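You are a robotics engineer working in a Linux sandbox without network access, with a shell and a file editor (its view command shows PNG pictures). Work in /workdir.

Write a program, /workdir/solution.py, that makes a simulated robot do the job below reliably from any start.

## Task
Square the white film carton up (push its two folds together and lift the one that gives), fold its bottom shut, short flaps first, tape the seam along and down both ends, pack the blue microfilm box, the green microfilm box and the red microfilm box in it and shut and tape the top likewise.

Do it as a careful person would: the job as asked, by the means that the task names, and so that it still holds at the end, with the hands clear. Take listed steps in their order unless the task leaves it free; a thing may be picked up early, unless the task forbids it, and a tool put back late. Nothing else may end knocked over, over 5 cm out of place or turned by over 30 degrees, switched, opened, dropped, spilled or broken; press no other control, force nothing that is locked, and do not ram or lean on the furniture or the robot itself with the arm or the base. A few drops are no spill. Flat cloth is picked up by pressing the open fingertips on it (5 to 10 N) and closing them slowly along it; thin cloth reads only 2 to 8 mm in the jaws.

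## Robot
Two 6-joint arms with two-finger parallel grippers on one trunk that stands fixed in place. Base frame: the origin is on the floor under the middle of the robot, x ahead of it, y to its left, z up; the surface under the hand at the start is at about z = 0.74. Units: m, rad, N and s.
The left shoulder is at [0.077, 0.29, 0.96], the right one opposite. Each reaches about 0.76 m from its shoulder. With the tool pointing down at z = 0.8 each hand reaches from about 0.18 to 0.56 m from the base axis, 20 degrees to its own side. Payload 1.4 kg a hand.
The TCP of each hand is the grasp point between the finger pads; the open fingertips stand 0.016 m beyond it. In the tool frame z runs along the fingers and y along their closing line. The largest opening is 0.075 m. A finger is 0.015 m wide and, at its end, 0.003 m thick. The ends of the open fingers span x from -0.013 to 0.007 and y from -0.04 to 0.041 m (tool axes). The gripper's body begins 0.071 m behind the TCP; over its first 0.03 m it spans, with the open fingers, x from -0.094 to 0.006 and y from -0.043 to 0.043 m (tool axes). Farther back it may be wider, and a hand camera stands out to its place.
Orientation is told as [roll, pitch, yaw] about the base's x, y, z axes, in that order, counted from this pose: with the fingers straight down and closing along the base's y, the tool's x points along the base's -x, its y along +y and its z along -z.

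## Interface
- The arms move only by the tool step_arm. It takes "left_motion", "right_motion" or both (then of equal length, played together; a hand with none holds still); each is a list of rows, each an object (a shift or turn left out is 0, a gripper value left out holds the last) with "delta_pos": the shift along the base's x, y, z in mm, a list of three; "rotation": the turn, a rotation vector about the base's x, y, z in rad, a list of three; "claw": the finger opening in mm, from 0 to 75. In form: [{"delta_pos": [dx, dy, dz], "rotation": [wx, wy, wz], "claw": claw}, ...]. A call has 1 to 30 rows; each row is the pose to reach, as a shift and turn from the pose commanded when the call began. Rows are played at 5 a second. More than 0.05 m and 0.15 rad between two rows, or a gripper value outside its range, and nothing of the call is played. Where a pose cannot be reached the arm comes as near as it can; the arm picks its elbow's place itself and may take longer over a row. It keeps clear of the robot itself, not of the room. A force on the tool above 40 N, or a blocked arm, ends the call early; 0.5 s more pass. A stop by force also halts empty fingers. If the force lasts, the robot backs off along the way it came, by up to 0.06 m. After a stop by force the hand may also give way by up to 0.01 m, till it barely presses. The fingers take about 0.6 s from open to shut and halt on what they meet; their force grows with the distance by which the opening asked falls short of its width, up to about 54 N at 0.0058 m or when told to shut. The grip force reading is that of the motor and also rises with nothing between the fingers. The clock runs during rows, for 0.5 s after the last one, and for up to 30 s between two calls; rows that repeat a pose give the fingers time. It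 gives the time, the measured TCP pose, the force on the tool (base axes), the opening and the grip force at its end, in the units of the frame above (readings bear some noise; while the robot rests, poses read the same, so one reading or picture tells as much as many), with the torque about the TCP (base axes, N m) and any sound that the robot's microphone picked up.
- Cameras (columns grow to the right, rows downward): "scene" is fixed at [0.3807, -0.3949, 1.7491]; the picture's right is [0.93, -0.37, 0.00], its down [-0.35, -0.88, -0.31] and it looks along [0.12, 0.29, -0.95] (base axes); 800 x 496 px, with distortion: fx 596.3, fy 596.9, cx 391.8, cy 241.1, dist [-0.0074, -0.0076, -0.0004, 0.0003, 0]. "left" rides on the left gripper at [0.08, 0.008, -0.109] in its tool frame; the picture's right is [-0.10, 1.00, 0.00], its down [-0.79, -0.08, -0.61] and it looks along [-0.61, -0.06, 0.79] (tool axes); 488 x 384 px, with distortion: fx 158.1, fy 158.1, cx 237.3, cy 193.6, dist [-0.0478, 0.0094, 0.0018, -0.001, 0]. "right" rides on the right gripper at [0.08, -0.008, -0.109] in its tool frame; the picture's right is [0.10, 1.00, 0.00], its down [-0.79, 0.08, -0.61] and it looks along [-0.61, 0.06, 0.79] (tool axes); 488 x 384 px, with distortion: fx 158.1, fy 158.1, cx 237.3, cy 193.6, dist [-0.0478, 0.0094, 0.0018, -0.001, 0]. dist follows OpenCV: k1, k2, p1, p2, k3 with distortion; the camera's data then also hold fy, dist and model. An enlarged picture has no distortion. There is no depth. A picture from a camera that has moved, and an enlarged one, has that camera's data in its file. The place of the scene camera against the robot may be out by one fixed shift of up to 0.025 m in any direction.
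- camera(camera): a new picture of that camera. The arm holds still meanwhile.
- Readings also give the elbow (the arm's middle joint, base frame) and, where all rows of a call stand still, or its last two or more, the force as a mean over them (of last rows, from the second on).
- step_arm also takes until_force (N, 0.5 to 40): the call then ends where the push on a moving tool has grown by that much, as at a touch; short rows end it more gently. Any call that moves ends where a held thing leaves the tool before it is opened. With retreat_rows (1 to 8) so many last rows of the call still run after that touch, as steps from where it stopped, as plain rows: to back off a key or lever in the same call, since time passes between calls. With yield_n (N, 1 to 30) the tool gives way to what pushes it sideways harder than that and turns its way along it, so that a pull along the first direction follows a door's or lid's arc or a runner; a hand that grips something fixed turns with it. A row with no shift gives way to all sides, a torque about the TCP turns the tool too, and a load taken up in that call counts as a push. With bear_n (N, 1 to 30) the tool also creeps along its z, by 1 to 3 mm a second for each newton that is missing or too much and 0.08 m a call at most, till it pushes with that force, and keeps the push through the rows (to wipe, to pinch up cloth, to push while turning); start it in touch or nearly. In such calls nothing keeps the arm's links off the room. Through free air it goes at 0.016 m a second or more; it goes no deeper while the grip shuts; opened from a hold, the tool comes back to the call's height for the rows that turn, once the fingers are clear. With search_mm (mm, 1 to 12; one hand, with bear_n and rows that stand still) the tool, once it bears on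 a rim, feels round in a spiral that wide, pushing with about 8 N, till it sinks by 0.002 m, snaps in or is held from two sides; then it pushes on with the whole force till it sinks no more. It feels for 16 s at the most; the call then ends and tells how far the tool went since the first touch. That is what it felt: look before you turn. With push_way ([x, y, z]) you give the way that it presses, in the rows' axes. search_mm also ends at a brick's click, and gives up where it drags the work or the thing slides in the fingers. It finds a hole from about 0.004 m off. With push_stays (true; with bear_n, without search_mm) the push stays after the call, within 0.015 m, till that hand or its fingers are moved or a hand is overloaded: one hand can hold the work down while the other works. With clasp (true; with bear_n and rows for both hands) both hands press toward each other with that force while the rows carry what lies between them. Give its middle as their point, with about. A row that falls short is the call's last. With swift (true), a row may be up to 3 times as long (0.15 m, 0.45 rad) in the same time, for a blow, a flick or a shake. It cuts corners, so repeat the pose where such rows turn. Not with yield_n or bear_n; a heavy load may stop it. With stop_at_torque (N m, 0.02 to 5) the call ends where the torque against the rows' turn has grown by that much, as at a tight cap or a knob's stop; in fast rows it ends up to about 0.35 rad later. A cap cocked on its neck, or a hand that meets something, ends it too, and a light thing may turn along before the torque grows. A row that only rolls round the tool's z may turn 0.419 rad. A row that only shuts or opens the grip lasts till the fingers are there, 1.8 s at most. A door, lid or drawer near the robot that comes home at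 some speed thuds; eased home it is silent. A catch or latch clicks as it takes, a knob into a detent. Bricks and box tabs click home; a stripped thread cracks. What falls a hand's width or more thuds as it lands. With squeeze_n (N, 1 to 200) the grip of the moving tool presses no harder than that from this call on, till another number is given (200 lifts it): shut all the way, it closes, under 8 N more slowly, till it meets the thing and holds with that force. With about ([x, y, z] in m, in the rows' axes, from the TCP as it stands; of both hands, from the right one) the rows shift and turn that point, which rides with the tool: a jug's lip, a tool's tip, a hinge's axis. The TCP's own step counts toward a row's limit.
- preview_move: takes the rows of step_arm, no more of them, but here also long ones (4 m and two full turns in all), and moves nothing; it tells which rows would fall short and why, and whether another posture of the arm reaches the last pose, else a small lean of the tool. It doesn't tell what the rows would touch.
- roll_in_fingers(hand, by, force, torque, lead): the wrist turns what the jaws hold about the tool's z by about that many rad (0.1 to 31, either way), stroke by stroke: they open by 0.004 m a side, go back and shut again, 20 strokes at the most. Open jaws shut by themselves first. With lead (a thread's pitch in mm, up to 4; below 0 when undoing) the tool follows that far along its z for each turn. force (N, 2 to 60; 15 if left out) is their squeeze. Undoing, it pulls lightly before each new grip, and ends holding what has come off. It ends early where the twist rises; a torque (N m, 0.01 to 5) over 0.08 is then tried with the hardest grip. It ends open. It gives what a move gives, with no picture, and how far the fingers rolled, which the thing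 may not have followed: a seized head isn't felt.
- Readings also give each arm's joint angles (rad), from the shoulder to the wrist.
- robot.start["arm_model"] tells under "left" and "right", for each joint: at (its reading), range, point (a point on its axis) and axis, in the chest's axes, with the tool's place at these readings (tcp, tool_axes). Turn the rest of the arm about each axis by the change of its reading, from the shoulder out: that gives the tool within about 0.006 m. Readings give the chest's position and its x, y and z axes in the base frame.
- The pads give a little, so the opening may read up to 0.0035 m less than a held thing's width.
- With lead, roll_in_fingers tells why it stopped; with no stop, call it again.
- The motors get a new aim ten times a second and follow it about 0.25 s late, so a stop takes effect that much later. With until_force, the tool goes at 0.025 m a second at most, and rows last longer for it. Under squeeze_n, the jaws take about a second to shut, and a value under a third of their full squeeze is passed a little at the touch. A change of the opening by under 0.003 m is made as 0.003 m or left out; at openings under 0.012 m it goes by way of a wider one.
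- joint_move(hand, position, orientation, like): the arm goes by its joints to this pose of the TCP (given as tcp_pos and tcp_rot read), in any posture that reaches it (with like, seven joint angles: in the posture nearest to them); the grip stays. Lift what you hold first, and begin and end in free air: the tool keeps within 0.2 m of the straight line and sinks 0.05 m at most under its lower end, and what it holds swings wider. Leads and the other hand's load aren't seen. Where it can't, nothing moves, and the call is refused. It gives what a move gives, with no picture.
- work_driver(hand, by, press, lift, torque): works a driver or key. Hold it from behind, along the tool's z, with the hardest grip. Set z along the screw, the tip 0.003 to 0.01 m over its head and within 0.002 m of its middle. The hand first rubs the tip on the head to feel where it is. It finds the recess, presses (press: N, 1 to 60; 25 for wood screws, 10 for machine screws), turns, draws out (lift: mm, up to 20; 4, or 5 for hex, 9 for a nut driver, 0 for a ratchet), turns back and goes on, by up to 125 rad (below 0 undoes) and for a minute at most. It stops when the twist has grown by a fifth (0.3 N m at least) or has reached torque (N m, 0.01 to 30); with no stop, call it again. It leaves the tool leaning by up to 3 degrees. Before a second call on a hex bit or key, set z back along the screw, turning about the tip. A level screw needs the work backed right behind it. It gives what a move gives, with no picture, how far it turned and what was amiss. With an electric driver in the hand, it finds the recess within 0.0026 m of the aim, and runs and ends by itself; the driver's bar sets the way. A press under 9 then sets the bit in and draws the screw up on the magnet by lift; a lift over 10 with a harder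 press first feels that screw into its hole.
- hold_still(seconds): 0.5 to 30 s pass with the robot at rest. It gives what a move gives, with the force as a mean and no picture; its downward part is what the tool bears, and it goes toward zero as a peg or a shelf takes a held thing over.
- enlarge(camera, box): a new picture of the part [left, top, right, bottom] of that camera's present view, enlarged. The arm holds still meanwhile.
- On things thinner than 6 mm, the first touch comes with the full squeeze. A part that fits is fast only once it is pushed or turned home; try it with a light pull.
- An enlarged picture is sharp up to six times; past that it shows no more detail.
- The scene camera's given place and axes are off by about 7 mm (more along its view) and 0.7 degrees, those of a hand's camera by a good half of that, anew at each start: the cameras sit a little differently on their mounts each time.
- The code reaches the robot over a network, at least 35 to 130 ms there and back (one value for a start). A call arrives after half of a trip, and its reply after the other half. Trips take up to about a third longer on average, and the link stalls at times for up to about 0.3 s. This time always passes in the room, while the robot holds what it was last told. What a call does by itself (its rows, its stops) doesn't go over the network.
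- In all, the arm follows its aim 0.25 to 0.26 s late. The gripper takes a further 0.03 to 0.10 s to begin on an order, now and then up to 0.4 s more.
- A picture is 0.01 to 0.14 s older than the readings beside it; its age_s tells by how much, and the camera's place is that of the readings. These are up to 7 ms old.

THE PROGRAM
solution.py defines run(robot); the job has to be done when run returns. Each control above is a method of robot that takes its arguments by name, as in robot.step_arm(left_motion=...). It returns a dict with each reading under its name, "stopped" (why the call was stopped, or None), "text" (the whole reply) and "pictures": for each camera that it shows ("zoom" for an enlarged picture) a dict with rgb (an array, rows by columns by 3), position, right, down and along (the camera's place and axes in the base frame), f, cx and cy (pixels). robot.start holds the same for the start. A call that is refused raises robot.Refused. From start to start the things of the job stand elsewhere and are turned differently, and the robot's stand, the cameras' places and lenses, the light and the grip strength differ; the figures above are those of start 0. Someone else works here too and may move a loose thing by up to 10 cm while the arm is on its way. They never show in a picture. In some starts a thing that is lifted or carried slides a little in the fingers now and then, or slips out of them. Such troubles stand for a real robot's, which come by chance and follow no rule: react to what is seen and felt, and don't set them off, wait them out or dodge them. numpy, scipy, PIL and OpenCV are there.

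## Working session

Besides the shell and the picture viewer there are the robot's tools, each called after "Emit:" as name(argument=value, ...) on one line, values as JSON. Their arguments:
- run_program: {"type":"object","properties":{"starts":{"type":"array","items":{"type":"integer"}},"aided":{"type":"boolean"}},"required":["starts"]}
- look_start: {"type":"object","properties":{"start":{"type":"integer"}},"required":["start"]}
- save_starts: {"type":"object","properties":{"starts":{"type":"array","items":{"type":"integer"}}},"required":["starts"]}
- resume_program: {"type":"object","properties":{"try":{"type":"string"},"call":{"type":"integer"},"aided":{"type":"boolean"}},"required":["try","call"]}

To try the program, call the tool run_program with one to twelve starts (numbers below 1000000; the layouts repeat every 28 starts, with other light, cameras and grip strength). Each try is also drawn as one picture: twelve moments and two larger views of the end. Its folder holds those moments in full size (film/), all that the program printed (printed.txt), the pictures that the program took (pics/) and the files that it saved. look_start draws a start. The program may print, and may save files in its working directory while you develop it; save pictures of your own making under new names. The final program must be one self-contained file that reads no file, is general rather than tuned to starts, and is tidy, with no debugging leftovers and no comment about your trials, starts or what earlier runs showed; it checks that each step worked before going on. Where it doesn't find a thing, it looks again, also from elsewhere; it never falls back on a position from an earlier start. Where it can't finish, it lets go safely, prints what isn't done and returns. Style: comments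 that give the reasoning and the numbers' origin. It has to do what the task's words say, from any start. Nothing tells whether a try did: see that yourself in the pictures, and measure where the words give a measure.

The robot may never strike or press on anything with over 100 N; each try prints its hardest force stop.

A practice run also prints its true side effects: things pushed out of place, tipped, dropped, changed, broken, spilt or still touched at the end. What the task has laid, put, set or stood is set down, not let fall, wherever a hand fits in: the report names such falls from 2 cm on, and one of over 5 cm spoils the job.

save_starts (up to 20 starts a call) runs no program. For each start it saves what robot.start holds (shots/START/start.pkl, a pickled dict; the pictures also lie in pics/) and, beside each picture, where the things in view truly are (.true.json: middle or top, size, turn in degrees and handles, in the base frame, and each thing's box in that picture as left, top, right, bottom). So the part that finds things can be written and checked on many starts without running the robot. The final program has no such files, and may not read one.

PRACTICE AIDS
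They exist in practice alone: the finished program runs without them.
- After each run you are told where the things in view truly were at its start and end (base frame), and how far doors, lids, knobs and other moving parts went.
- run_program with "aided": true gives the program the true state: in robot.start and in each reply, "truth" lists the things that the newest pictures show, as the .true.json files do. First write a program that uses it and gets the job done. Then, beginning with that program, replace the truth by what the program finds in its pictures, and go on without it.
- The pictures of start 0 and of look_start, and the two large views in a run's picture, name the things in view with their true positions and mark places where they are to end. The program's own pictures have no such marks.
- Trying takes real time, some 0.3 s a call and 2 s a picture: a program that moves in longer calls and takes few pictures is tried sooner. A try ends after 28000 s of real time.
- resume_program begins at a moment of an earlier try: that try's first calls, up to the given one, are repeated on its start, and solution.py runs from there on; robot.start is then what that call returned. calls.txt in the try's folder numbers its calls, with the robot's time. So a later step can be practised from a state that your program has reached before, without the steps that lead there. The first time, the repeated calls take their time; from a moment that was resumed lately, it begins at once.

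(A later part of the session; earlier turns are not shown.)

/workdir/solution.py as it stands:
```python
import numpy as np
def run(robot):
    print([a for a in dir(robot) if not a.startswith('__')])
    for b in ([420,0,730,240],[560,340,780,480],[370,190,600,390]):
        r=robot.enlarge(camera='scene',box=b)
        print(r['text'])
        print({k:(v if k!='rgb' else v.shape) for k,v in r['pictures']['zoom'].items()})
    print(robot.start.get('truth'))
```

```bash
cd /workdir; ls -R runs/003_start2 | head -40; head -c 1500 runs/003_start2/printed.txt; cat runs/003_start2/calls.txt
```

```text
runs/003_start2:
calls.txt
film
film.png
pics
printed.txt
solution.py

runs/003_start2/film:
00_0s.png
01_0s.png
02_0s.png
03_0s.png
04_0s.png
05_0s.png
06_0s.png
07_0s.png
08_0s.png
09_0s.png
10_0s.png
11_0s.png

runs/003_start2/pics:
000_left.json
000_left.png
000_right.json
000_right.png
000_scene.json
000_scene.png
001_zoom.json
001_zoom.png
002_zoom.json
002_zoom.png
003_zoom.json
003_zoom.png
['Refused', '_answer', '_n', 'start']
2.07 times; it has an f, cx and cy of its own
{'position': array([ 0.2841, -0.2849,  1.8341]), 'right': array([ 0.7588, -0.6513,  0.    ]), 'down': array([-0.6298, -0.7337, -0.255 ]), 'along': array([ 0.1661,  0.1935, -0.9669]), 'f': 1213.0, 'cx': 18.7, 'cy': 501.2, 'age_s': 0.089, 'rgb': (499, 800, 3)}
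3.52 times; it has an f, cx and cy of its own
{'position': array([ 0.2841, -0.2849,  1.8341]), 'right': array([ 0.7588, -0.6513,  0.    ]), 'down': array([-0.6298, -0.7337, -0.255 ]), 'along': array([ 0.1661,  0.1935, -0.9669]), 'f': 2063.3, 'cx': -585.5, 'cy': -348.6, 'age_s': 0.089, 'rgb': (499, 800, 3)}
2.49 times; it has an f, cx and cy of its own
{'position': array([ 0.2841, -0.2849,  1.8341]), 'right': array([ 0.7588, -0.6513,  0.    ]), 'down': array([-0.6298, -0.7337, -0.255 ]), 'along': array([ 0.1661,  0.1935, -0.9669]), 'f': 1460.0, 'cx': 167.1, 'cy': 127.3, 'age_s': 0.099, 'rgb': (499, 800, 3)}
[{'name': 'white film carton', 'centre': [0.469, -0.175, 0.742], 'size': [0.24, 0.116, 0.004], 'yaw': -50.0, 'tilt': 0, 'foot_top_z': [0.74, 0.743]}, {'name': 'blue microfilm box', 'centre': [0.391, 0.169, 0.789], 'size': [0.098, 0.04, 0.098], 'yaw': -16.0, 'tilt': 0, 'foot_top_z': [0.74, 0.838]}, {'name': 'white film carton inside', 'top': [0.429, -0.209, 0.828], 'size': [0.228, 0.158], 'yaw': -50.0}, {'name': 'green microfilm box', 'centre': [0.416, 0.07, 0.789], 'size': [0.098, 0.04, 0.098], 'yaw': 129.0, 'tilt': 0, 'foot_top_z': [0.71 0.1 s enlarge
2 0.2 s enlarge
3 0.3 s enlarge
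```

View /workdir/runs/003_start2/pics/001_zoom.png

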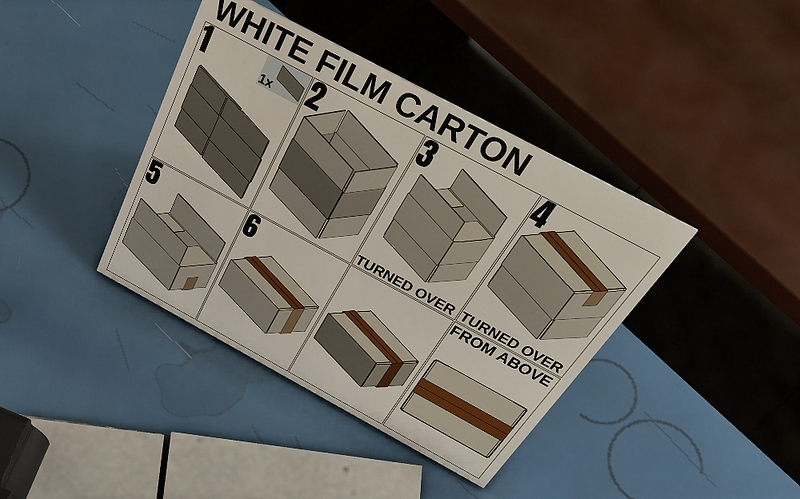

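View /workdir/runs/003_start2/pics/002_zoom.png

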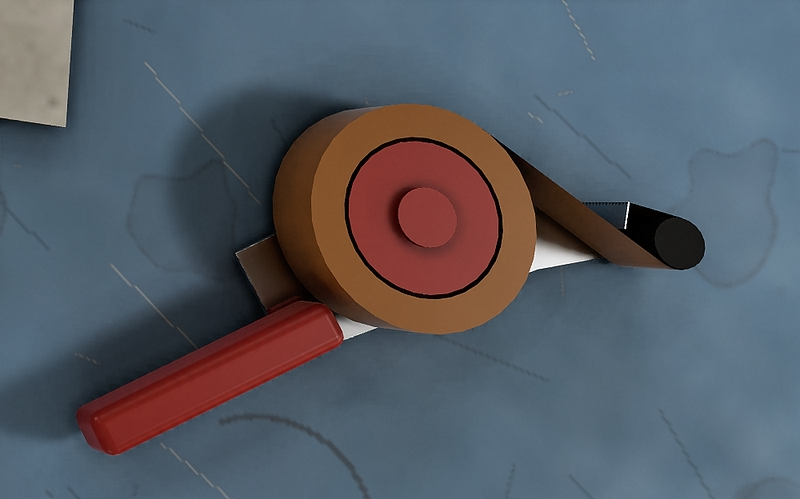

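View /workdir/runs/003_start2/film.png

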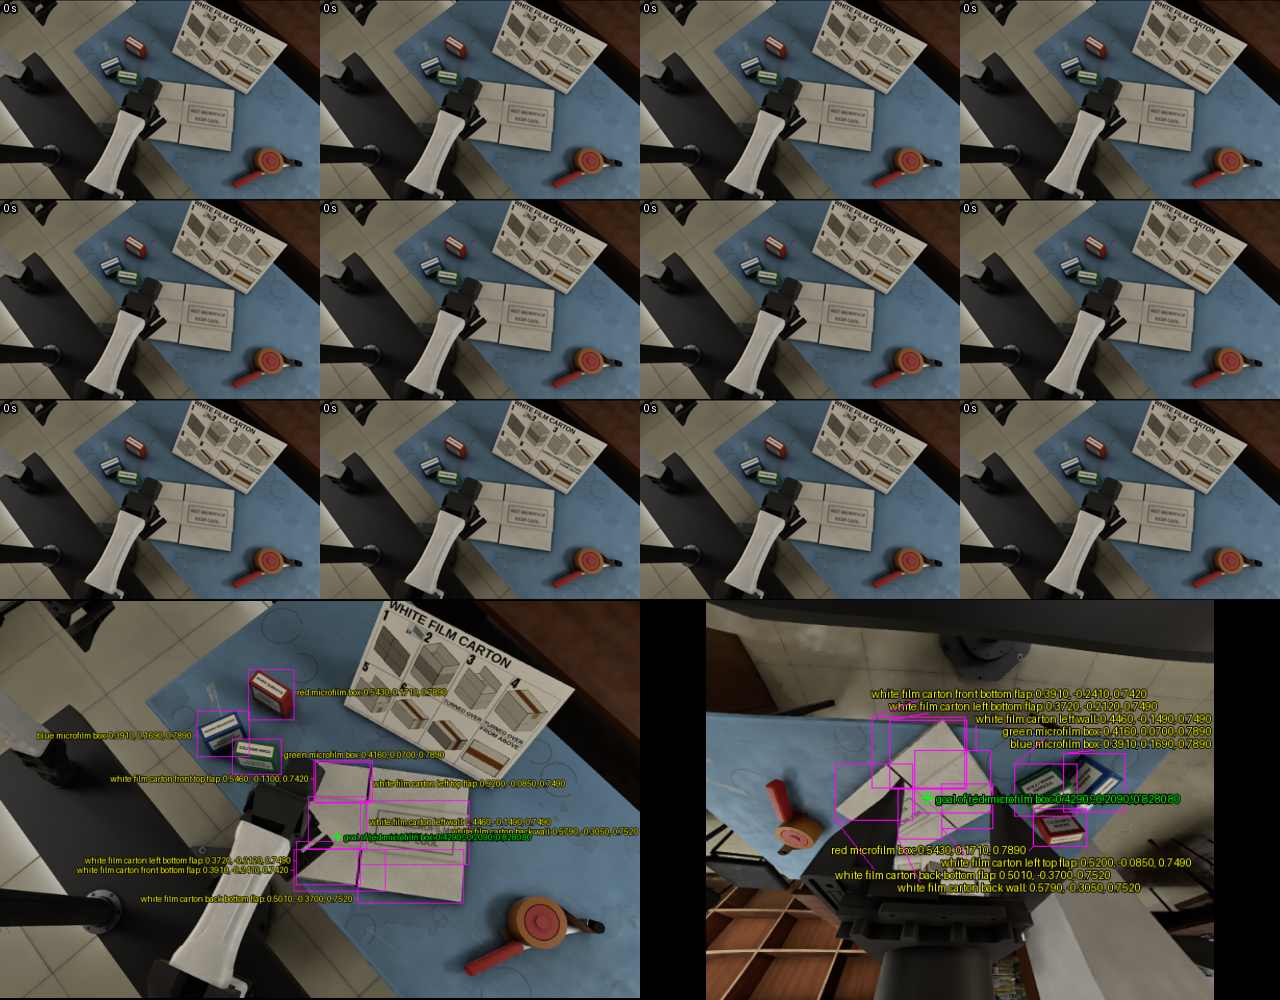

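```bash
cd /workdir; mkdir -p src; cat > src/kin.py <<'EOF'
import numpy as np, cv2, math
from scipy.spatial.transform import Rotation as Rot
np.set_printoptions(precision=4, suppress=True, linewidth=200)
DOWN = np.diag([-1.0, 1.0, -1.0])
EX, EY, EZ = np.eye(3)
def unit(v):
    v = np.asarray(v, float); return v / np.linalg.norm(v)
def rot(axis, a):
    return cv2.Rodrigues(unit(axis) * a)[0]
def rotvec(R):
    return Rot.from_matrix(R).as_rotvec()
def pose(p, R=np.eye(3)):
    T = np.eye(4); T[:3, :3] = R; T[:3, 3] = p; return T
def inv(T):
    return pose(-T[:3, :3].T @ T[:3, 3], T[:3, :3].T)
def app(T, p):
    return np.asarray(p, float) @ T[:3, :3].T + T[:3, 3]
def tool_R(z, x):
    z = unit(z); x = unit(np.asarray(x, float) - z * np.dot(x, z))
    return np.column_stack([x, np.cross(z, x), z])
def read_pose(r, h):
    return pose(r[h + '_tcp_pos'], Rot.from_euler('xyz', r[h + '_tcp_rot']).as_matrix() @ DOWN)
IDX = [0, 1, 3, 4, 5, 6]
class Arm:
    def __init__(s, start, h):
        m = start['arm_model'][h]
        C = pose(start['chest position'], np.array(start['chest axes']).T)
        s.at = np.array(m['at'])[IDX]
        s.axis = np.array([unit(C[:3, :3] @ m['axis'][i]) for i in IDX])
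        s.point = app(C, np.array(m['point'])[IDX])
        s.lo, s.hi = np.array(m['range'])[IDX].T
        A = np.array(m['tool_axes'])
        s.T0 = C @ pose(m['tcp'], tool_R(A[2], A[0]))
    def chain(s, q):
        T = np.eye(4); ax = []; pt = []
        for a, p, d in zip(s.axis, s.point, q - s.at):
            ax.append(T[:3, :3] @ a); pt.append(T[:3, :3] @ p + T[:3, 3])
            R = cv2.Rodrigues(a * d)[0]
            T = T @ pose(p - R @ p, R)
        return T @ s.T0, np.array(ax), np.array(pt)
    def fk(s, q): return s.chain(q)[0]
    def ik(s, T, q0=None, n=40):
        q = (s.at if q0 is None else q0).copy()
        for _ in range(n):
            F, ax, pt = s.chain(q)
            e = np.r_[T[:3, 3] - F[:3, 3], 0.2 * cv2.Rodrigues(T[:3, :3] @ F[:3, :3].T)[0].ravel()]
            if e @ e < 1e-9: break
            J = np.vstack([np.cross(ax, F[:3, 3] - pt).T, 0.2 * ax.T])
            d = np.linalg.solve(J.T @ J + (1e-5 + 0.05 * e @ e) * np.eye(6), J.T @ e)
            q = np.clip(q + d * min(1, 0.5 / np.abs(d).max()), s.lo, s.hi)
        return q, float(np.linalg.norm(e))
EOF
python3 - <<'EOF'
import sys,pickle
sys.path.insert(0,'/workdir/src')
from kin import *
for s in range(0,28,2):
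    d=pickle.load(open(f'/workdir/shots/{s}/start.pkl','rb'))
    A=Arm(d,'right')
    print(s,d['chest position'],d['left_tcp_pos'],d['right_tcp_pos'],d['right_tcp_rot'],d['right_joint angles'],d['left_joint angles'][0], A.point[0], np.abs(A.fk(A.at)-read_pose(d,'right')).max().round(4))
    print('   ',d['pictures']['right']['f'],d['pictures']['right']['rgb'].shape,d['pictures']['scene']['rgb'].shape,d['pictures']['right']['dist'], app(inv(read_pose(d,'right')),d['pictures']['right']['position']))
EOF
```

```text
0 [-0.0001, -0.0, 0.9599] [0.303, 0.1419, 1.0115] [0.3048, -0.1374, 1.0117] [0.005, -0.002, 0.003] [0.511, 0.232, 0.0, 1.44, 1.468, 1.567, 0.51] 0.504 [ 0.06  -0.3    0.919] 0.0006
    158.1 (384, 488, 3) (496, 800, 3) [-0.0478  0.0094  0.0018 -0.001   0.    ] [ 0.0797 -0.0072 -0.1093]
2 [-0.0001, -0.0001, 0.96] [0.2683, 0.4496, 1.011] [0.2886, -0.1672, 1.0129] [0.003, 0.002, 0.004] [0.45, 0.124, 0.0, 1.564, 1.454, 1.567, 0.449] -0.531 [ 0.06   -0.3001  0.9191] 0.0007
    158.1 (384, 488, 3) (496, 800, 3) [-0.0478  0.0094  0.0018 -0.001   0.    ] [ 0.0797 -0.0073 -0.1089]
4 [0.0, -0.0002, 0.9599] [0.2687, 0.4498, 1.0106] [0.3039, -0.1396, 1.0115] [0.002, -0.002, 0.003] [0.508, 0.225, 0.0, 1.447, 1.466, 1.569, 0.506] -0.531 [ 0.0601 -0.3002  0.919 ] 0.0003
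    158.1 (384, 488, 3) (496, 800, 3) [-0.0478  0.0094  0.0018 -0.001   0.    ] [ 0.0809 -0.0077 -0.1093]
6 [0.0, 0.0001, 0.96] [0.2558, 0.4636, 1.0121] [0.2533, -0.1036, 1.0113] [0.0, -0.002, 0.003] [0.693, 0.143, 0.0, 1.548, 1.45, 1.573, 0.689] -0.593 [ 0.0601 -0.2999  0.9191] 0.0008
    158.1 (384, 488, 3) (496, 800, 3) [-0.0478  0.0094  0.0018 -0.001   0.    ] [ 0.0807 -0.0074 -0.1093]
8 [-0.0001, 0.0001, 0.96] [0.2666, 0.4509, 1.0111] [0.2548, -0.0985, 1.0129] [0.004, 0.0, 0.002] [0.7, 0.159, 0.0, 1.524, 1.456, 1.567, 0.696] -0.538 [ 0.0599 -0.2999  0.9191] 0.0004
    158.1 (384, 488, 3) (496, 800, 3) [-0.0478  0.0094  0.0018 -0.001   0.    ] [ 0.0796 -0.0078 -0.1091]
10 [0.0001, 0.0002, 0.9599] [0.3082, 0.1295, 1.0128] [0.3038, -0.14, 1.0126] [0.002, -0.004, 0.004] [0.508, 0.223, 0.0, 1.445, 1.47, 1.571, 0.504] 0.527 [ 0.0602 -0.2998  0.919 ] 0.0008
    158.1 (384, 488, 3) (496, 800, 3) [-0.0478  0.0094  0.0018 -0.001   0.    ] [ 0.0796 -0.0079 -0.1093]
12 [-0.0001, 0.0, 0.96] [0.2565, 0.0935, 1.0129] [0.3043, -0.1385, 1.0127] [0.0, -0.003, 0.003] [0.511, 0.23, 0.0, 1.438, 1.471, 1.573, 0.508] 0.707 [ 0.06   -0.3     0.9191] 0.0012
    158.1 (384, 488, 3) (496, 800, 3) [-0.0478  0.0094  0.0018 -0.001   0.    ] [ 0.0804 -0.0085 -0.1093]
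14 [0.0001, -0.0, 0.9599] [0.238, 0.4864, 1.0112] [0.2557, -0.0959, 1.0117] [0.005, 0.0, 0.003] [0.703, 0.168, 0.0, 1.517, 1.454, 1.567, 0.7] -0.693 [ 0.0601 -0.3     0.919 ] 0.0008
    158.1 (384, 488, 3) (496, 800, 3) [-0.0478  0.0094  0.0018 -0.001   0.    ] [ 0.0808 -0.0084 -0.1093]
16 [-0.0001, 0.0001, 0.9599] [0.2909, 0.1645, 1.0117] [0.2703, -0.0301, 1.012] [0.002, 0.005, 0.005] [0.813, 0.407, 0.0, 1.206, 1.531, 1.566, 0.808] 0.457 [ 0.0599 -0.2999  0.919 ] 0.0006
    158.1 (384, 488, 3) (496, 800, 3) [-0.0478  0.0094  0.0018 -0.001   0.    ] [ 0.0808 -0.0076 -0.1092]
18 [-0.0, 0.0001, 0.9601] [0.2704, 0.446, 1.0095] [0.2892, -0.1667, 1.0116] [0.004, 0.0, 0.004] [0.452, 0.126, 0.0, 1.566, 1.449, 1.567, 0.45] -0.517 [ 0.0601 -0.2999  0.9192] 0.0013
    158.1 (384, 488, 3) (496, 800, 3) [-0.0478  0.0094  0.0018 -0.001   0.    ] [ 0.0795 -0.0078 -0.1094]
20 [-0.0, -0.0001, 0.9601] [0.2849, 0.1757, 1.0118] [0.2634, -0.072, 1.0116] [0.002, 0.002, 0.004] [0.744, 0.255, 0.0, 1.412, 1.475, 1.567, 0.742] 0.433 [ 0.0601 -0.3001  0.9192] 0.0008
    158.1 (384, 488, 3) (496, 800, 3) [-0.0478  0.0094  0.0018 -0.001   0.    ] [ 0.0808 -0.0085 -0.1093]
22 [0.0001, 0.0002, 0.9598] [0.2455, 0.481, 1.011] [0.2582, -0.0902, 1.0117] [-0.004, 0.0, 0.002] [0.716, 0.194, 0.0, 1.485, 1.464, 1.573, 0.714] -0.663 [ 0.0601 -0.2998  0.9189] 0.0008
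    158.1 (384, 488, 3) (496, 800, 3) [-0.0478  0.0094  0.0018 -0.001   0.    ] [ 0.0805 -0.0072 -0.1092]
24 [0.0001, -0.0, 0.9601] [0.264, 0.454, 1.0093] [0.2918, -0.1606, 1.0118] [0.002, 0.006, 0.011] [0.466, 0.152, 0.0, 1.536, 1.459, 1.567, 0.457] -0.55 [ 0.0602 -0.3     0.9192] 0.0008
    158.1 (384, 488, 3) (496, 800, 3) [-0.0478  0.0094  0.0018 -0.001   0.    ] [ 0.0795 -0.0081 -0.1089]
26 [0.0001, -0.0, 0.96] [0.2767, 0.1875, 1.0127] [0.2686, -0.0499, 1.013] [0.006, 0.0, 0.002] [0.778, 0.332, 0.0, 1.306, 1.499, 1.567, 0.777] 0.408 [ 0.0601 -0.3     0.9191] 0.0005
    158.1 (384, 488, 3) (496, 800, 3) [-0.0478  0.0094  0.0018 -0.001   0.    ] [ 0.0804 -0.0084 -0.1091]
```

```bash
cd /workdir; cat > src/cam.py <<'EOF'
class Cam:
    def __init__(s, p):
        s.rgb = p['rgb']; s.pos = np.array(p['position'], float)
        U, _, V = np.linalg.svd(np.array([p['right'], p['down'], p['along']], float).T)
        s.R = U @ V
        s.K = np.array([[p['f'], 0, p['cx']], [0, p.get('fy', p['f']), p['cy']], [0, 0, 1.0]])
        s.dist = np.array(p.get('dist', np.zeros(5)), float)
    def px(s, P):
        c = (np.asarray(P, float) - s.pos) @ s.R
        x, y = c[..., 0] / c[..., 2], c[..., 1] / c[..., 2]
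        k1, k2, p1, p2, _ = s.dist; r = x * x + y * y; g = 1 + k1 * r + k2 * r * r
        return np.stack([s.K[0, 0] * (x * g + 2 * p1 * x * y + p2 * (r + 2 * x * x)) + s.K[0, 2],
                         s.K[1, 1] * (y * g + p1 * (r + 2 * y * y) + 2 * p2 * x * y) + s.K[1, 2]], -1)
    def ray(s, uv):
        uv = np.asarray(uv, float)
        n = cv2.undistortPointsIter(uv.reshape(-1, 1, 2), s.K, s.dist, None, None, (3, 20, 1e-6)).reshape(-1, 2)
        d = np.c_[n, np.ones(len(n))] @ s.R.T
        return (d / np.linalg.norm(d, axis=1, keepdims=True)).reshape(uv.shape[:-1] + (3,))
    def on_z(s, uv, z):
        d = s.ray(uv)
        return s.pos + d * ((z - s.pos[2]) / d[..., 2:3])
EOF
cat > dev.py <<'EOF'
import json,pickle,glob,os,sys
from PIL import Image
for f in ['kin','cam']: exec(open(f'/workdir/src/{f}.py').read())
def loadpic(path):
    path=path.replace('.png','')
    p=json.load(open(path+'.json')); p['rgb']=np.array(Image.open(path+'.png').convert('RGB')); return p
def start(s): return pickle.load(open(f'/workdir/shots/{s}/start.pkl','rb'))
def last(n=0): return sorted(glob.glob('/workdir/runs/*'),key=os.path.getmtime)[-1-n]
def mont(ims,out,cols=3,w=None,labels=None):
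    ims=[np.array(Image.open(i).convert('RGB')) if isinstance(i,str) else i for i in ims]
    w=w or ims[0].shape[1]
    ims=[cv2.resize(i,(w,int(i.shape[0]*w/i.shape[1])),interpolation=cv2.INTER_AREA if w<i.shape[1] else cv2.INTER_CUBIC) for i in ims]
    h=max(i.shape[0] for i in ims); R=(len(ims)+cols-1)//cols
    W=np.zeros((R*h,cols*w,3),np.uint8)
    for k,i in enumerate(ims):
        if i.ndim==2: i=np.dstack([i]*3)
        i=i.copy()
        if labels: cv2.putText(i,str(labels[k]),(3,14),0,0.5,(255,255,0),1)
        W[k//cols*h:k//cols*h+i.shape[0],k%cols*w:k%cols*w+w]=i
    Image.fromarray(W).save('/workdir/v/'+out,quality=90)
EOF
python3 - <<'EOF'
exec(open('/workdir/dev.py').read())
c=Cam(loadpic('/workdir/runs/003_start2/pics/002_zoom'))
for n,uv,z in [('roll top',(424,218),.80),('roller top',(680,243),.80),('handle end',(100,437),.79),('handle start',(330,320),.79),('roll left',(311,218),.8),('roll right',(537,218),.8)]:
    print(n,c.on_z(uv,z))
EOF
cat > src/bot.py <<'EOF'
class Bot:
    def __init__(s, robot):
        s.robot = robot; s.r = robot.start
        s.cmd = {h: read_pose(s.r, h) for h in ('left', 'right')}
    def at(s, h): return read_pose(s.r, h)
    def rep(s, tag=''):
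        o = '%s t=%.1f' % (tag, s.r['time_s'])
        for h in ('left', 'right'):
            T = s.at(h)
            o += ' | %s %s d %s %s F %s w %.1f' % (h[0], T[:3, 3], ((T[:3, 3] - s.cmd[h][:3, 3]) * 1e3).round(1), np.degrees(rotvec(T[:3, :3] @ s.cmd[h][:3, :3].T)).round(1), s.r[h + '_ft_force'], s.r[h + '_width'] * 1e3)
        print(o, s.r['stopped'] or '')
    def go(s, left=None, right=None, step=0.04, turn=0.12, claw={}, **kw):
        tg = {h: T for h, T in (('left', left), ('right', right)) if T is not None}
        n = 1
        for h, T in tg.items():
            n = max(n, math.ceil(np.linalg.norm(T[:3, 3] - s.cmd[h][:3, 3]) / step), math.ceil(np.linalg.norm(rotvec(T[:3, :3] @ s.cmd[h][:3, :3].T)) / turn))
        m = {}
        for h, T in tg.items():
            d = (T[:3, 3] - s.cmd[h][:3, 3]) * 1e3; w = rotvec(T[:3, :3] @ s.cmd[h][:3, :3].T)
            m[h + '_motion'] = [dict(delta_pos=(d * k / n).tolist(), rotation=(w * k / n).tolist(), **({'claw': claw[h]} if h in claw else {})) for k in range(1, n + 1)]
            s.cmd[h] = T.copy()
        s.r = s.robot.step_arm(**m, **kw)
        return s.r
EOF
cat > e1.py <<'EOF'
import time
def run(robot):
    b=Bot(robot)
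    t=time.time()
    r=b.go(right=pose([0.45,-0.55,0.95],DOWN)); b.rep(); print(r['text']); print(r.keys(), r['pictures'].keys(), time.time()-t)
    r=robot.camera(camera='right'); print(r.keys(), r['text'],time.time()-t)
    r=robot.enlarge(camera='right',box=[140,100,340,260]); print(time.time()-t)
    r=b.go(right=pose([0.48,-0.62,0.88],DOWN)); b.rep();print(time.time()-t)
    r=robot.enlarge(camera='right',box=[120,90,360,280])
    r=b.go(right=pose([0.50,-0.5,0.88],rot(EZ,-1.3)@rot(EY,-0.5)@DOWN)); b.rep()
    r=robot.enlarge(camera='right',box=[120,90,360,280])
    r=robot.preview_move(right_motion=[dict(delta_pos=[400,0,0])]); print(r)
    r=robot.hold_still(seconds=1); print(r['text'])
    print(time.time()-t)
EOF
cat src/kin.py src/cam.py src/bot.py e1.py > solution.py
```

```text
roll top [ 0.6475 -0.6106  0.8   ]
roller top [ 0.7324 -0.6989  0.8   ]
handle end [ 0.4592 -0.5815  0.79  ]
handle start [ 0.5812 -0.6164  0.79  ]
roll left [ 0.6061 -0.5751  0.8   ]
roll right [ 0.6889 -0.6462  0.8   ]
```

Emit:
run_program(starts=[2])

```text
start 2: the program ran to its end; ended at 9 s after 9 calls; force stops 0; side effects: none; picture: runs/004_start2/film.png
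truly, at the start (base frame, m): white film carton middle [0.469, -0.175, 0.742], turned -50.0 degrees; blue microfilm box middle [0.391, 0.169, 0.789], turned -16.0 degrees; white film carton inside top [0.429, -0.209, 0.828], turned -50.0 degrees; green microfilm box middle [0.416, 0.07, 0.789], turned 129.0 degrees; red microfilm box middle [0.543, 0.171, 0.789], turned -76.0 degrees; white film carton left bottom flap middle [0.372, -0.212, 0.749], turned to 0.0 degrees (shut 90.0, open 0.0); white film carton front bottom flap middle [0.391, -0.241, 0.742], turned to 0.0 degrees (shut 90.0, open 0.0); white film carton left wall middle [0.446, -0.149, 0.749], turned to 2.0 degrees (shut 90.0, open 0.0); white film carton left top flap middle [0.52, -0.085, 0.749], turned to 0.0 degrees (shut 90.0, open 0.0); white film carton front top flap middle [0.546, -0.11, 0.742], turned to 0.0 degrees (shut 90.0, open 0.0); white film carton back bottom flap middle [0.501, -0.37, 0.752], turned to 0.0 degrees (shut 90.0, open 0.0); white film carton back wall middle [0.579, -0.305, 0.752], turned to 178.0 degrees (shut 90.0, open 0.0)
truly, at the end (base frame, m): white film carton middle [0.469, -0.175, 0.742], turned -50.0 degrees; blue microfilm box middle [0.391, 0.169, 0.789], turned -16.0 degrees; white film carton inside top [0.429, -0.209, 0.828], turned -50.0 degrees; green microfilm box middle [0.416, 0.07, 0.789], turned 129.0 degrees; red microfilm box middle [0.543, 0.171, 0.789], turned -76.0 degrees; white film carton back bottom flap middle [0.501, -0.37, 0.752], turned to 0.0 degrees (shut 90.0, open 0.0); white film carton back wall middle [0.579, -0.305, 0.752], turned to 178.0 degrees (shut 90.0, open 0.0); white film carton front bottom flap middle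 [0.391, -0.241, 0.742], turned to 0.0 degrees (shut 90.0, open 0.0); red tape gun middle [0.596, -0.623, 0.769], turned -17.0 degrees; white film carton left bottom flap middle [0.372, -0.212, 0.749], turned to 0.0 degrees (shut 90.0, open 0.0); white film carton back top flap middle [0.656, -0.239, 0.752], turned to 0.0 degrees (shut 90.0, open 0.0); white film carton left wall middle [0.446, -0.149, 0.749], turned to 2.0 degrees (shut 90.0, open 0.0); white film carton front top flap middle [0.546, -0.11, 0.742], turned to 0.0 degrees (shut 90.0, open 0.0); white film carton left top flap middle [0.52, -0.085, 0.749], turned to 0.0 degrees (shut 90.0, open 0.0)
truly, parts that move: white film carton left bottom flap turns from 90 (shut) to 0 (open) degrees: 0 at the start, 0 to 0 on the way, 0 at the end; white film carton front bottom flap turns from 90 (shut) to 0 (open) degrees: 0 at the start, 0 to 0 on the way, 0 at the end; white film carton left wall turns from 90 (shut) to 0 (open) degrees: 2 at the start, 2 to 2 on the way, 2 at the end; white film carton left top flap turns from 90 (shut) to 0 (open) degrees: 0 at the start, 0 to 0 on the way, 0 at the end; white film carton front top flap turns from 90 (shut) to 0 (open) degrees: 0 at the start, 0 to 0 on the way, 0 at the end; white film carton back bottom flap turns from 90 (shut) to 0 (open) degrees: 0 at the start, 0 to 0 on the way, 0 at the end; white film carton back wall turns from 90 (shut) to 0 (open) degrees: 178 at the start, 178 to 178 on the way, 178 at the end; white film carton back top flap turns from 90 (shut) to 0 (open) degrees: 0 at the start, 0 to 0 on the way, 0 at the end
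hand out of reach, approached as far as the arm can: row 10 (row 10: joint 4 at its end (1 is at the shoulder); short by 0.02 m and 0.0 rad)
right joints allow a turn about the tool's z of: [0.175, -1.571]
chest position: [-0.0001, -0.0001, 0.96]
chest axes: [[1.0, -0.0001, 0.0], [0.0001, 1.0, 0.0], [0.0, 0.0, 1.0]]
dict_keys(['stopped', 'text', 'time_s', 'left_tcp_pos', 'left_tcp_rot', 'left_ft_force', 'left_ft_torque', 'left_width', 'left_finger_force', 'left_joint angles', 'left_elbow', 'right_tcp_pos', 'right_tcp_rot', 'right_ft_force', 'right_ft_torque', 'right_width', 'right_finger_force', 'right_joint angles', 'right_elbow', 'right hand out of reach, approached as far as the arm can', "right joints allow a turn about the tool's z of", 'chest position', 'chest axes', 'pictures']) dict_keys([]) 1.0253515243530273
dict_keys(['stopped', 'text', 'taken', 'pictures']) taken 1.5783138275146484
1.9634592533111572
 t=4.0 | l [0.2683 0.4497 1.011 ] d [0.  0.1 0. ] [0. 0. 0.] F [-0.1, -0.1, 0.4] w 74.9 | r [ 0.4481 -0.5519  0.9025] d [-31.9  68.1  22.5] [-0.5 -0.4 -0.1] F [-4.3, 2.6, -0.2] w 74.9 
2.475245475769043
 t=7.2 | l [0.2683 0.4498 1.011 ] d [0.  0.2 0. ] [0. 0. 0.] F [0.2, 0.1, 0.0] w 74.9 | r [ 0.4689 -0.4314  0.9004] d [-31.1  68.6  20.4] [-0.7  0.2  0.2] F [-1.4, -0.7, 0.0] w 74.9 
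{'stopped': None, 'text': "right hand would fall short: row 1 (row 1: the arm can't take that pose from this posture; short by 0.284 m and 0.0 rad; no clear posture reaches the last pose from here)", 'right hand would fall short': "row 1 (row 1: the arm can't take that pose from this posture; short by 0.284 m and 0.0 rad; no clear posture reaches the last pose from here)", 'pictures': {}}
time_s: 8.9
left_tcp_pos: [0.2683, 0.4497, 1.011]
left_tcp_rot: [0.01, -0.002, 0.002]
left_ft_force: [0.2, 0.5, 0.3]
left_mean force: [0.32, 0.23, 0.17]
left_ft_torque: [0.0, 0.0, 0.01]
left_width: 0.0749
left_finger_force: 0.1
left_joint angles: [-0.531, 0.08, 0.0, 1.616, 1.438, 1.578, -0.529]
left_elbow: [0.096, 0.3211, 1.2231]
right_tcp_pos: [0.4689, -0.4311, 0.9009]
right_tcp_rot: [-0.007, -0.511, -1.299]
right_ft_force: [-0.9, 1.2, -1.2]
right_mean force: [-1.88, 0.29, -0.68]
right_ft_torque: [-0.02, -0.04, 0.03]
right_width: 0.0749
right_finger_force: 0.0
right_joint angles: [-0.22, 0.485, 0.0, 1.543, 0.859, 2.019, 1.021]
right_elbow: [0.1999, -0.331, 1.193]
chest position: [-0.0001, -0.0001, 0.96]
chest axes: [[1.0, 0.0, 0.0], [0.0, 1.0, 0.0], [0.0, 0.0, 1.0]]
5.794936656951904
```

```bash
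cd /workdir; head -c 1800 runs/004_start2/printed.txt; ls runs/004_start2/pics; cat runs/004_start2/calls.txt; python3 - <<'EOF'
exec(open('/workdir/dev.py').read())
d='/workdir/runs/004_start2/pics/'
mont(sorted(glob.glob(d+'00[1-9]*.png')),'a.jpg',2,700)
EOF
```

```text
 t=2.6 | l [0.2684 0.4497 1.011 ] d [0.1 0.1 0. ] [0. 0. 0.] F [0.4, -0.4, -0.5] w 74.9 | r [ 0.4256 -0.4992  0.9579] d [-24.4  50.8   7.9] [-0.5 -0.2 -0.1] F [8.8, -4.5, 2.1] w 74.9 
time_s: 2.6
left_tcp_pos: [0.2684, 0.4497, 1.011]
left_tcp_rot: [0.01, -0.002, 0.002]
left_ft_force: [0.4, -0.4, -0.5]
left_ft_torque: [0.0, -0.01, -0.02]
left_width: 0.0749
left_finger_force: 0.0
left_joint angles: [-0.531, 0.08, 0.0, 1.616, 1.438, 1.578, -0.529]
left_elbow: [0.096, 0.3211, 1.2231]
right_tcp_pos: [0.4256, -0.4992, 0.9579]
right_tcp_rot: [-0.008, -0.004, -0.002]
right_ft_force: [8.8, -4.5, 2.1]
right_ft_torque: [-0.01, 0.06, 0.01]
right_width: 0.0749
right_finger_force: 0.1
right_joint angles: [-0.45, 0.787, 0.0, 0.815, 1.531, 1.578, -0.449]
right_elbow: [0.2459, -0.3902, 1.146]
right hand out of reach, approached as far as the arm can: row 10 (row 10: joint 4 at its end (1 is at the shoulder); short by 0.02 m and 0.0 rad)
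right joints allow a turn about the tool's z of: [0.175, -1.571]
chest position: [-0.0001, -0.0001, 0.96]
chest axes: [[1.0, -0.0001, 0.0], [0.0001, 1.0, 0.0], [0.0, 0.0, 1.0]]
dict_keys(['stopped', 'text', 'time_s', 'left_tcp_pos', 'left_tcp_rot', 'left_ft_force', 'left_ft_torque', 'left_width', 'left_finger_force', 'left_joint angles', 'left_elbow', 'right_tcp_pos', 'right_tcp_rot', 'right_ft_force', 'right_ft_torque', 'right_width', 'right_finger_force', 'right_joint angles', 'right_elbow', 'right hand out of reach, approached as far as the arm can', "right joints allow a turn about the tool's z of", 'chest position', 'chest axes', 'pictures']) dict_keys([]) 1.0253515243530273
dict_keys(['stopped', 'text', 'taken', 'pictures']) taken 1.5783138275146484
1.9634592533111572
 t=4.0 | l [0.2683 0.4497 1.011 ] d [0.  0.1 0. ] [0. 0. 0.] F [-0.1, -0.1, 0.4] 000_left.json
000_left.png
000_right.json
000_right.png
000_scene.json
000_scene.png
002_right.json
002_right.png
003_zoom.json
003_zoom.png
005_zoom.json
005_zoom.png
008_zoom.json
008_zoom.png
1 2.6 s step_arm
2 2.7 s camera
3 2.8 s enlarge
4 4.0 s step_arm
5 4.1 s enlarge
6 7.2 s step_arm
7 7.3 s enlarge
8 7.4 s preview_move
9 8.9 s hold_still
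```

View /workdir/v/a.jpg

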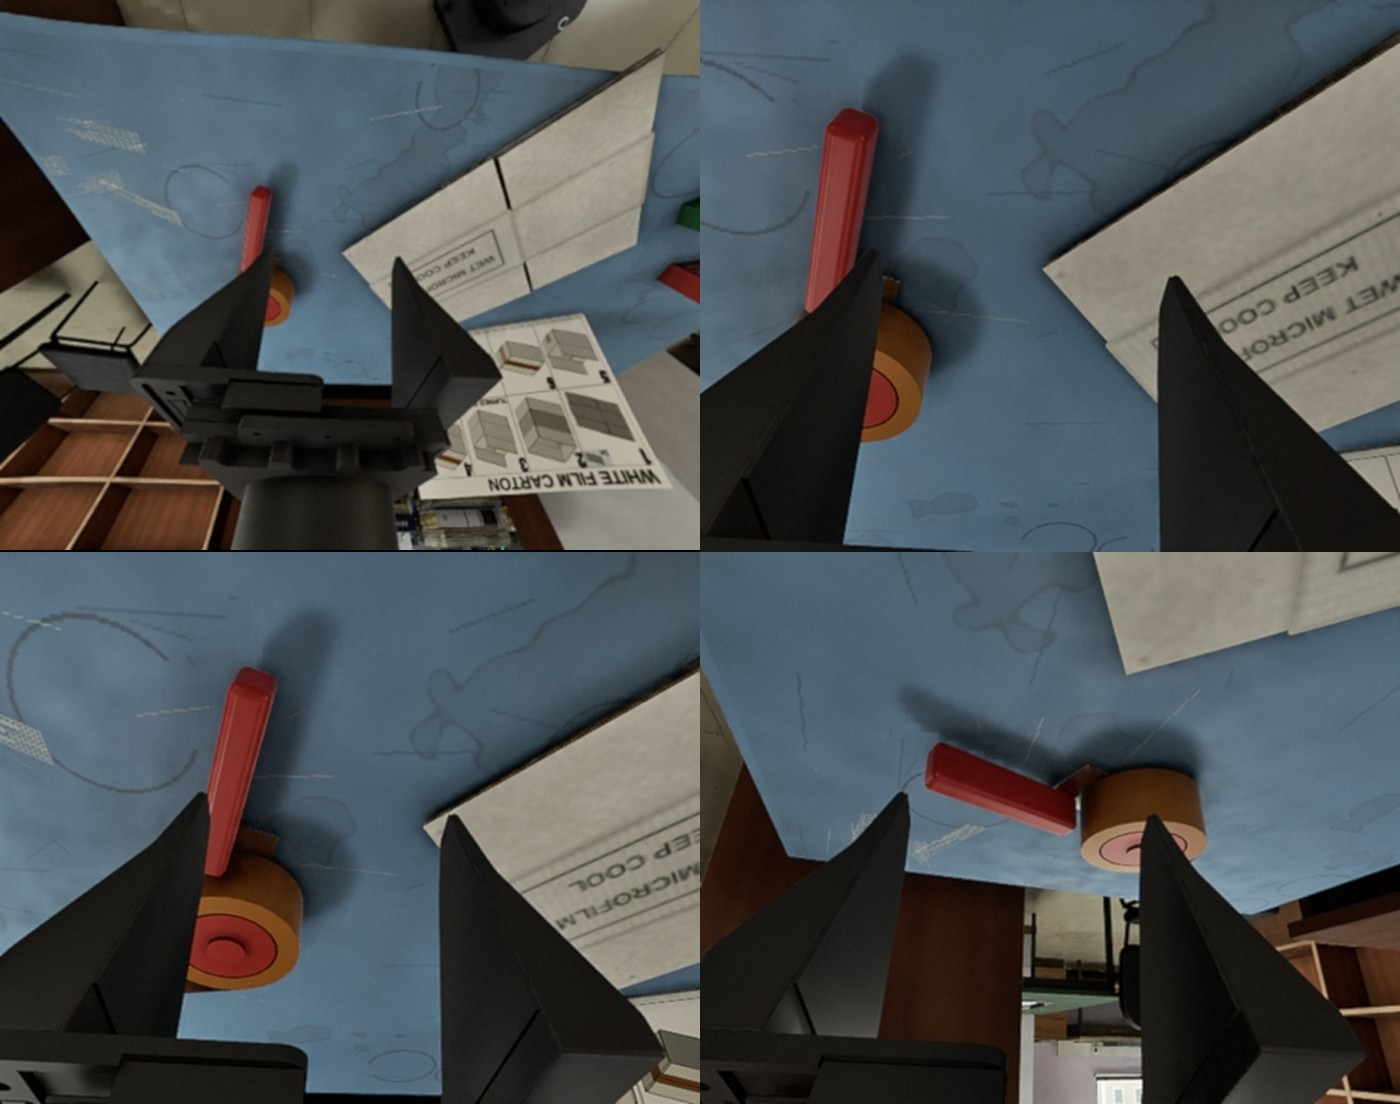

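```bash
cd /workdir; cat > e2.py <<'EOF'
def run(robot):
    b=Bot(robot); A=Arm(robot.start,'right')
    b.go(right=pose([0.33,-0.45,0.97],rot(EY,-0.3)@DOWN))
    r=robot.camera(camera='right')
    r=robot.camera(camera='scene')
    g=None
    for src in (robot.camera(camera='right'),r):
        for t in src.get('truth',[]):
            if 'gun' in t['name']: g=t
    print(g)
    if g is None: return
    c=np.array(g['centre']); y=np.radians(g['yaw']); G=pose(c,rot(EZ,y))
    head=app(G,[0.12,-0.02,0])
    S=Cam(robot.start['pictures']['scene'])
    u=S.px(head)
    if 0<u[0]<800 and 0<u[1]<496:
        robot.enlarge(camera='scene',box=[int(max(0,u[0]-66)),int(max(0,u[1]-42)),int(min(800,u[0]+66)),int(min(496,u[1]+42))])
    C0=Cam(robot.start['pictures']['right']); TC=inv(read_pose(robot.start,'right'))@pose(C0.pos,C0.R)
    rng=np.random.default_rng(0)
    Q=rng.uniform(A.lo,A.hi,(30000,6)); Q[:,0]=rng.uniform(-1.6,0.6,30000); Q[:,1]=rng.uniform(0.3,2,30000);Q[:,2]=rng.uniform(0.1,1.8,30000)
    L=[]
    for q in Q:
        T,ax,pt=A.chain(q); C=T@TC
        if T[2,3]<0.85 or C[2,3]<0.85 or pt[3:,2].min()<0.89 or T[1,3]>-0.3: continue
        h=app(inv(C),head)
        if h[2]<0.08 or abs(h[0]/h[2])>0.7 or not -0.9<h[1]/h[2]<-0.2 or np.linalg.norm(h)>0.3: continue
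        L.append((q,T,C[:3,3]))
    print(len(L))
    for d in ([0,0.15,0.1],[0,-0.15,0.1],[0.0,0,0.2]):
        want=head+G[:3,:3]@d
        q,T,cp=min(L,key=lambda l:np.linalg.norm(l[2]-want))
        try:
            robot.joint_move(hand='right',position=T[:3,3].tolist(),orientation=Rot.from_matrix(T[:3,:3]@DOWN).as_euler('xyz').tolist())
        except robot.Refused as e:
            print(e); continue
        c=Cam(robot.camera(camera='right')['pictures']['right']); u=c.px(head)
        robot.enlarge(camera='right',box=[int(max(0,u[0]-70)),int(max(0,u[1]-55)),int(min(488,u[0]+70)),int(min(384,u[1]+55))])
EOF
cat src/kin.py src/cam.py src/bot.py e2.py > solution.py
```

```text
(no output)
```

Emit:
run_program(starts=[5], aided=true)

```text
start 5: the program ran to its end; ended at 13 s after 14 calls; force stops 0; side effects: none; picture: runs/005_start5/film.png
truly, at the start (base frame, m): blue microfilm box middle [0.3, 0.109, 0.789], turned 36.0 degrees; white film carton inside top [0.338, -0.065, 0.828], turned -90.0 degrees; green microfilm box middle [0.403, 0.159, 0.789], turned -84.0 degrees; red microfilm box middle [0.572, 0.194, 0.789], turned 3.0 degrees; white film carton left bottom flap middle [0.293, -0.03, 0.749], turned to 0.0 degrees (shut 90.0, open 0.0); white film carton front bottom flap middle [0.289, -0.065, 0.742], turned to 0.0 degrees (shut 90.0, open 0.0); white film carton left wall middle [0.39, -0.03, 0.749], turned to 2.0 degrees (shut 90.0, open 0.0); white film carton back bottom flap middle [0.289, -0.235, 0.752], turned to 0.0 degrees (shut 90.0, open 0.0); white film carton back wall middle [0.39, -0.235, 0.752], turned to 178.0 degrees (shut 90.0, open 0.0); white film carton left top flap middle [0.487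, -0.03, 0.749], turned to 0.0 degrees (shut 90.0, open 0.0); white film carton front top flap middle [0.491, -0.065, 0.742], turned to 0.0 degrees (shut 90.0, open 0.0); white film carton back top flap middle [0.491, -0.235, 0.752], turned to 0.0 degrees (shut 90.0, open 0.0)
truly, at the end (base frame, m): blue microfilm box middle [0.3, 0.109, 0.789], turned 36.0 degrees; white film carton inside top [0.338, -0.065, 0.828], turned -90.0 degrees; green microfilm box middle [0.403, 0.159, 0.789], turned -84.0 degrees; red microfilm box middle [0.572, 0.194, 0.789], turned 3.0 degrees; red tape gun middle [0.374, -0.501, 0.769], turned 10.0 degrees; white film carton right top flap middle [0.488, -0.27, 0.745], turned to -0.0 degrees (shut 90.0, open 0.0); white film carton back top flap middle [0.491, -0.235, 0.752], turned to 0.0 degrees (shut 90.0, open 0.0); white film carton back wall middle [0.39, -0.235, 0.752], turned to 178.0 degrees (shut 90.0, open 0.0); white film carton back bottom flap middle [0.289, -0.235, 0.752], turned to 0.0 degrees (shut 90.0, open 0.0)
truly, parts that move: white film carton left bottom flap turns from 90 (shut) to 0 (open) degrees: 0 at the start, 0 to 0 on the way, 0 at the end; white film carton front bottom flap turns from 90 (shut) to 0 (open) degrees: 0 at the start, 0 to 0 on the way, 0 at the end; white film carton left wall turns from 90 (shut) to 0 (open) degrees: 2 at the start, 2 to 2 on the way, 2 at the end; white film carton back bottom flap turns from 90 (shut) to 0 (open) degrees: 0 at the start, 0 to 0 on the way, 0 at the end; white film carton back wall turns from 90 (shut) to 0 (open) degrees: 178 at the start, 178 to 178 on the way, 178 at the end; white film carton left top flap turns from 90 (shut) to 0 (open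) degrees: 0 at the start, 0 to 0 on the way, 0 at the end; white film carton front top flap turns from 90 (shut) to 0 (open) degrees: 0 at the start, 0 to 0 on the way, 0 at the end; white film carton back top flap turns from 90 (shut) to 0 (open) degrees: 0 at the start, 0 to 0 on the way, 0 at the end
{'name': 'red tape gun', 'centre': [0.374, -0.501, 0.769], 'size': [0.307, 0.125, 0.058], 'yaw': 10.0, 'tilt': 0, 'foot_top_z': [0.74, 0.798], 'handles': [[0.285, -0.534, 0.769]]}
66
```

```bash
cd /workdir; python3 - <<'EOF'
exec(open('/workdir/dev.py').read())
d=last()+'/pics/'
mont(sorted(glob.glob(d+'*zoom.png')),'a.jpg',2,700)
EOF
```

```text
(no output)
```

View /workdir/v/a.jpg

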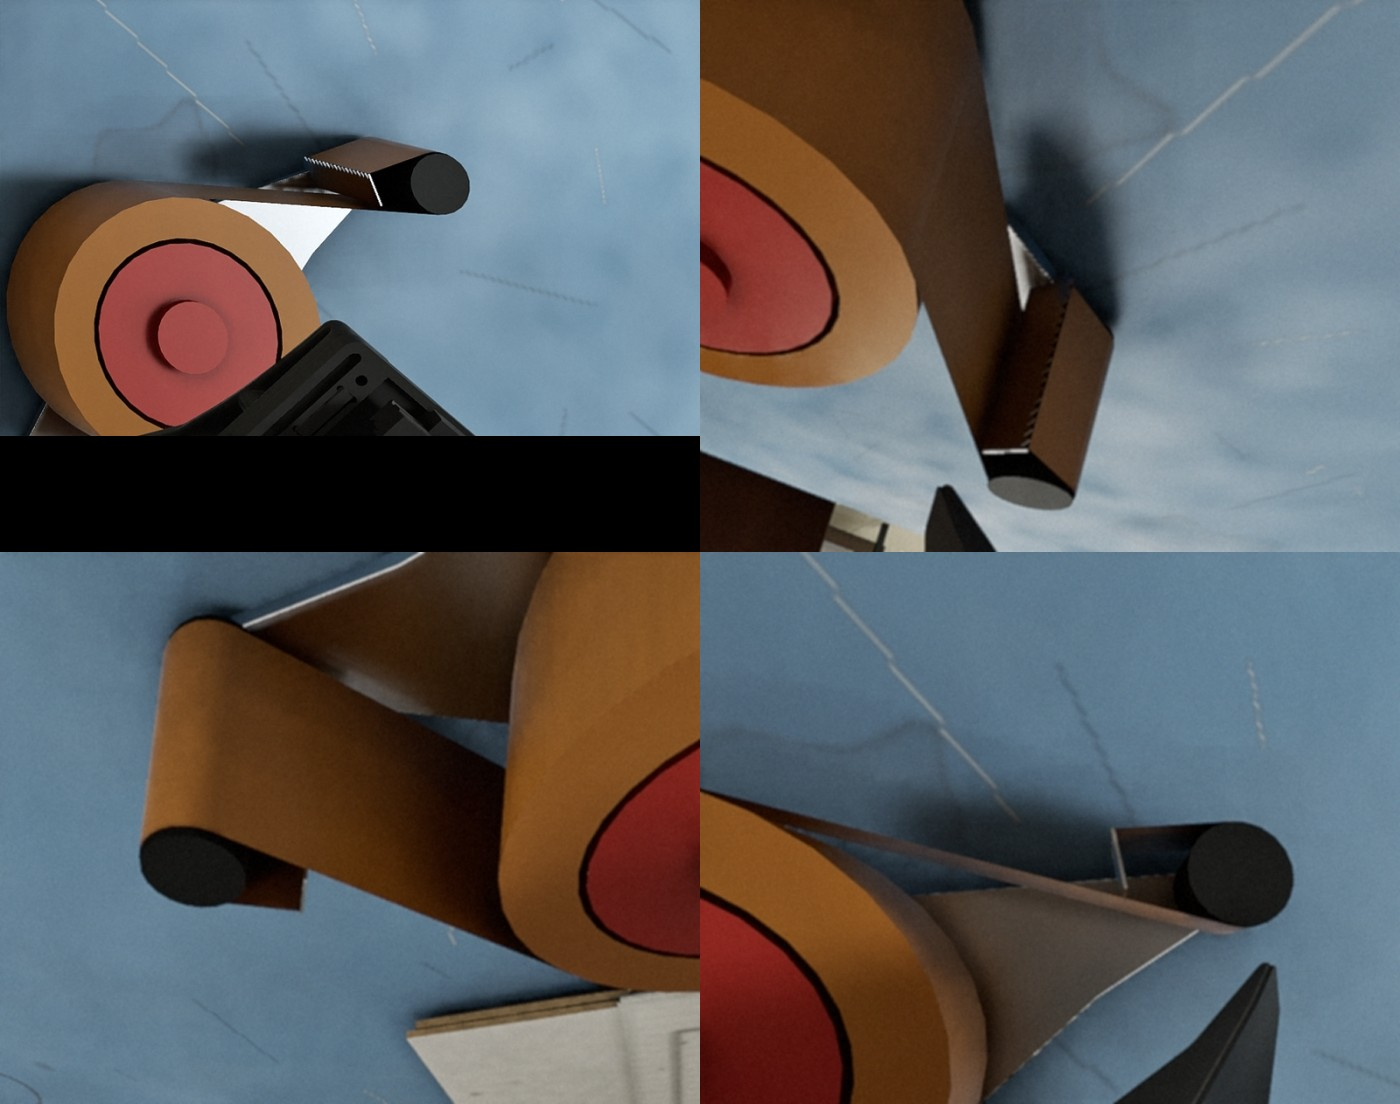

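```bash
cd /workdir; python3 - <<'EOF'
exec(open('/workdir/dev.py').read())
ims=[]
xs=np.arange(1.0,0.05,-0.004); ys=np.arange(0.5,-0.9,-0.004)
X,Y=np.meshgrid(xs,ys,indexing='ij')
for s in range(28):
    c=Cam(start(s)['pictures']['scene'])
    uv=c.px(np.dstack([X,Y,X*0+0.745])).astype(np.float32)
    im=cv2.remap(c.rgb,uv[...,0],uv[...,1],cv2.INTER_LINEAR)
    for x in (0.2,0.4,0.6,0.8):
        for y in (-0.6,-0.4,-0.2,0,0.2): cv2.circle(im,(int((0.5-y)/0.004),int((1-x)/0.004)),2 if y else 3,(255,255,0),-1)
    ims.append(im)
mont(ims,'a.jpg',5,labels=range(28))
EOF
```

```text
(no output)
```

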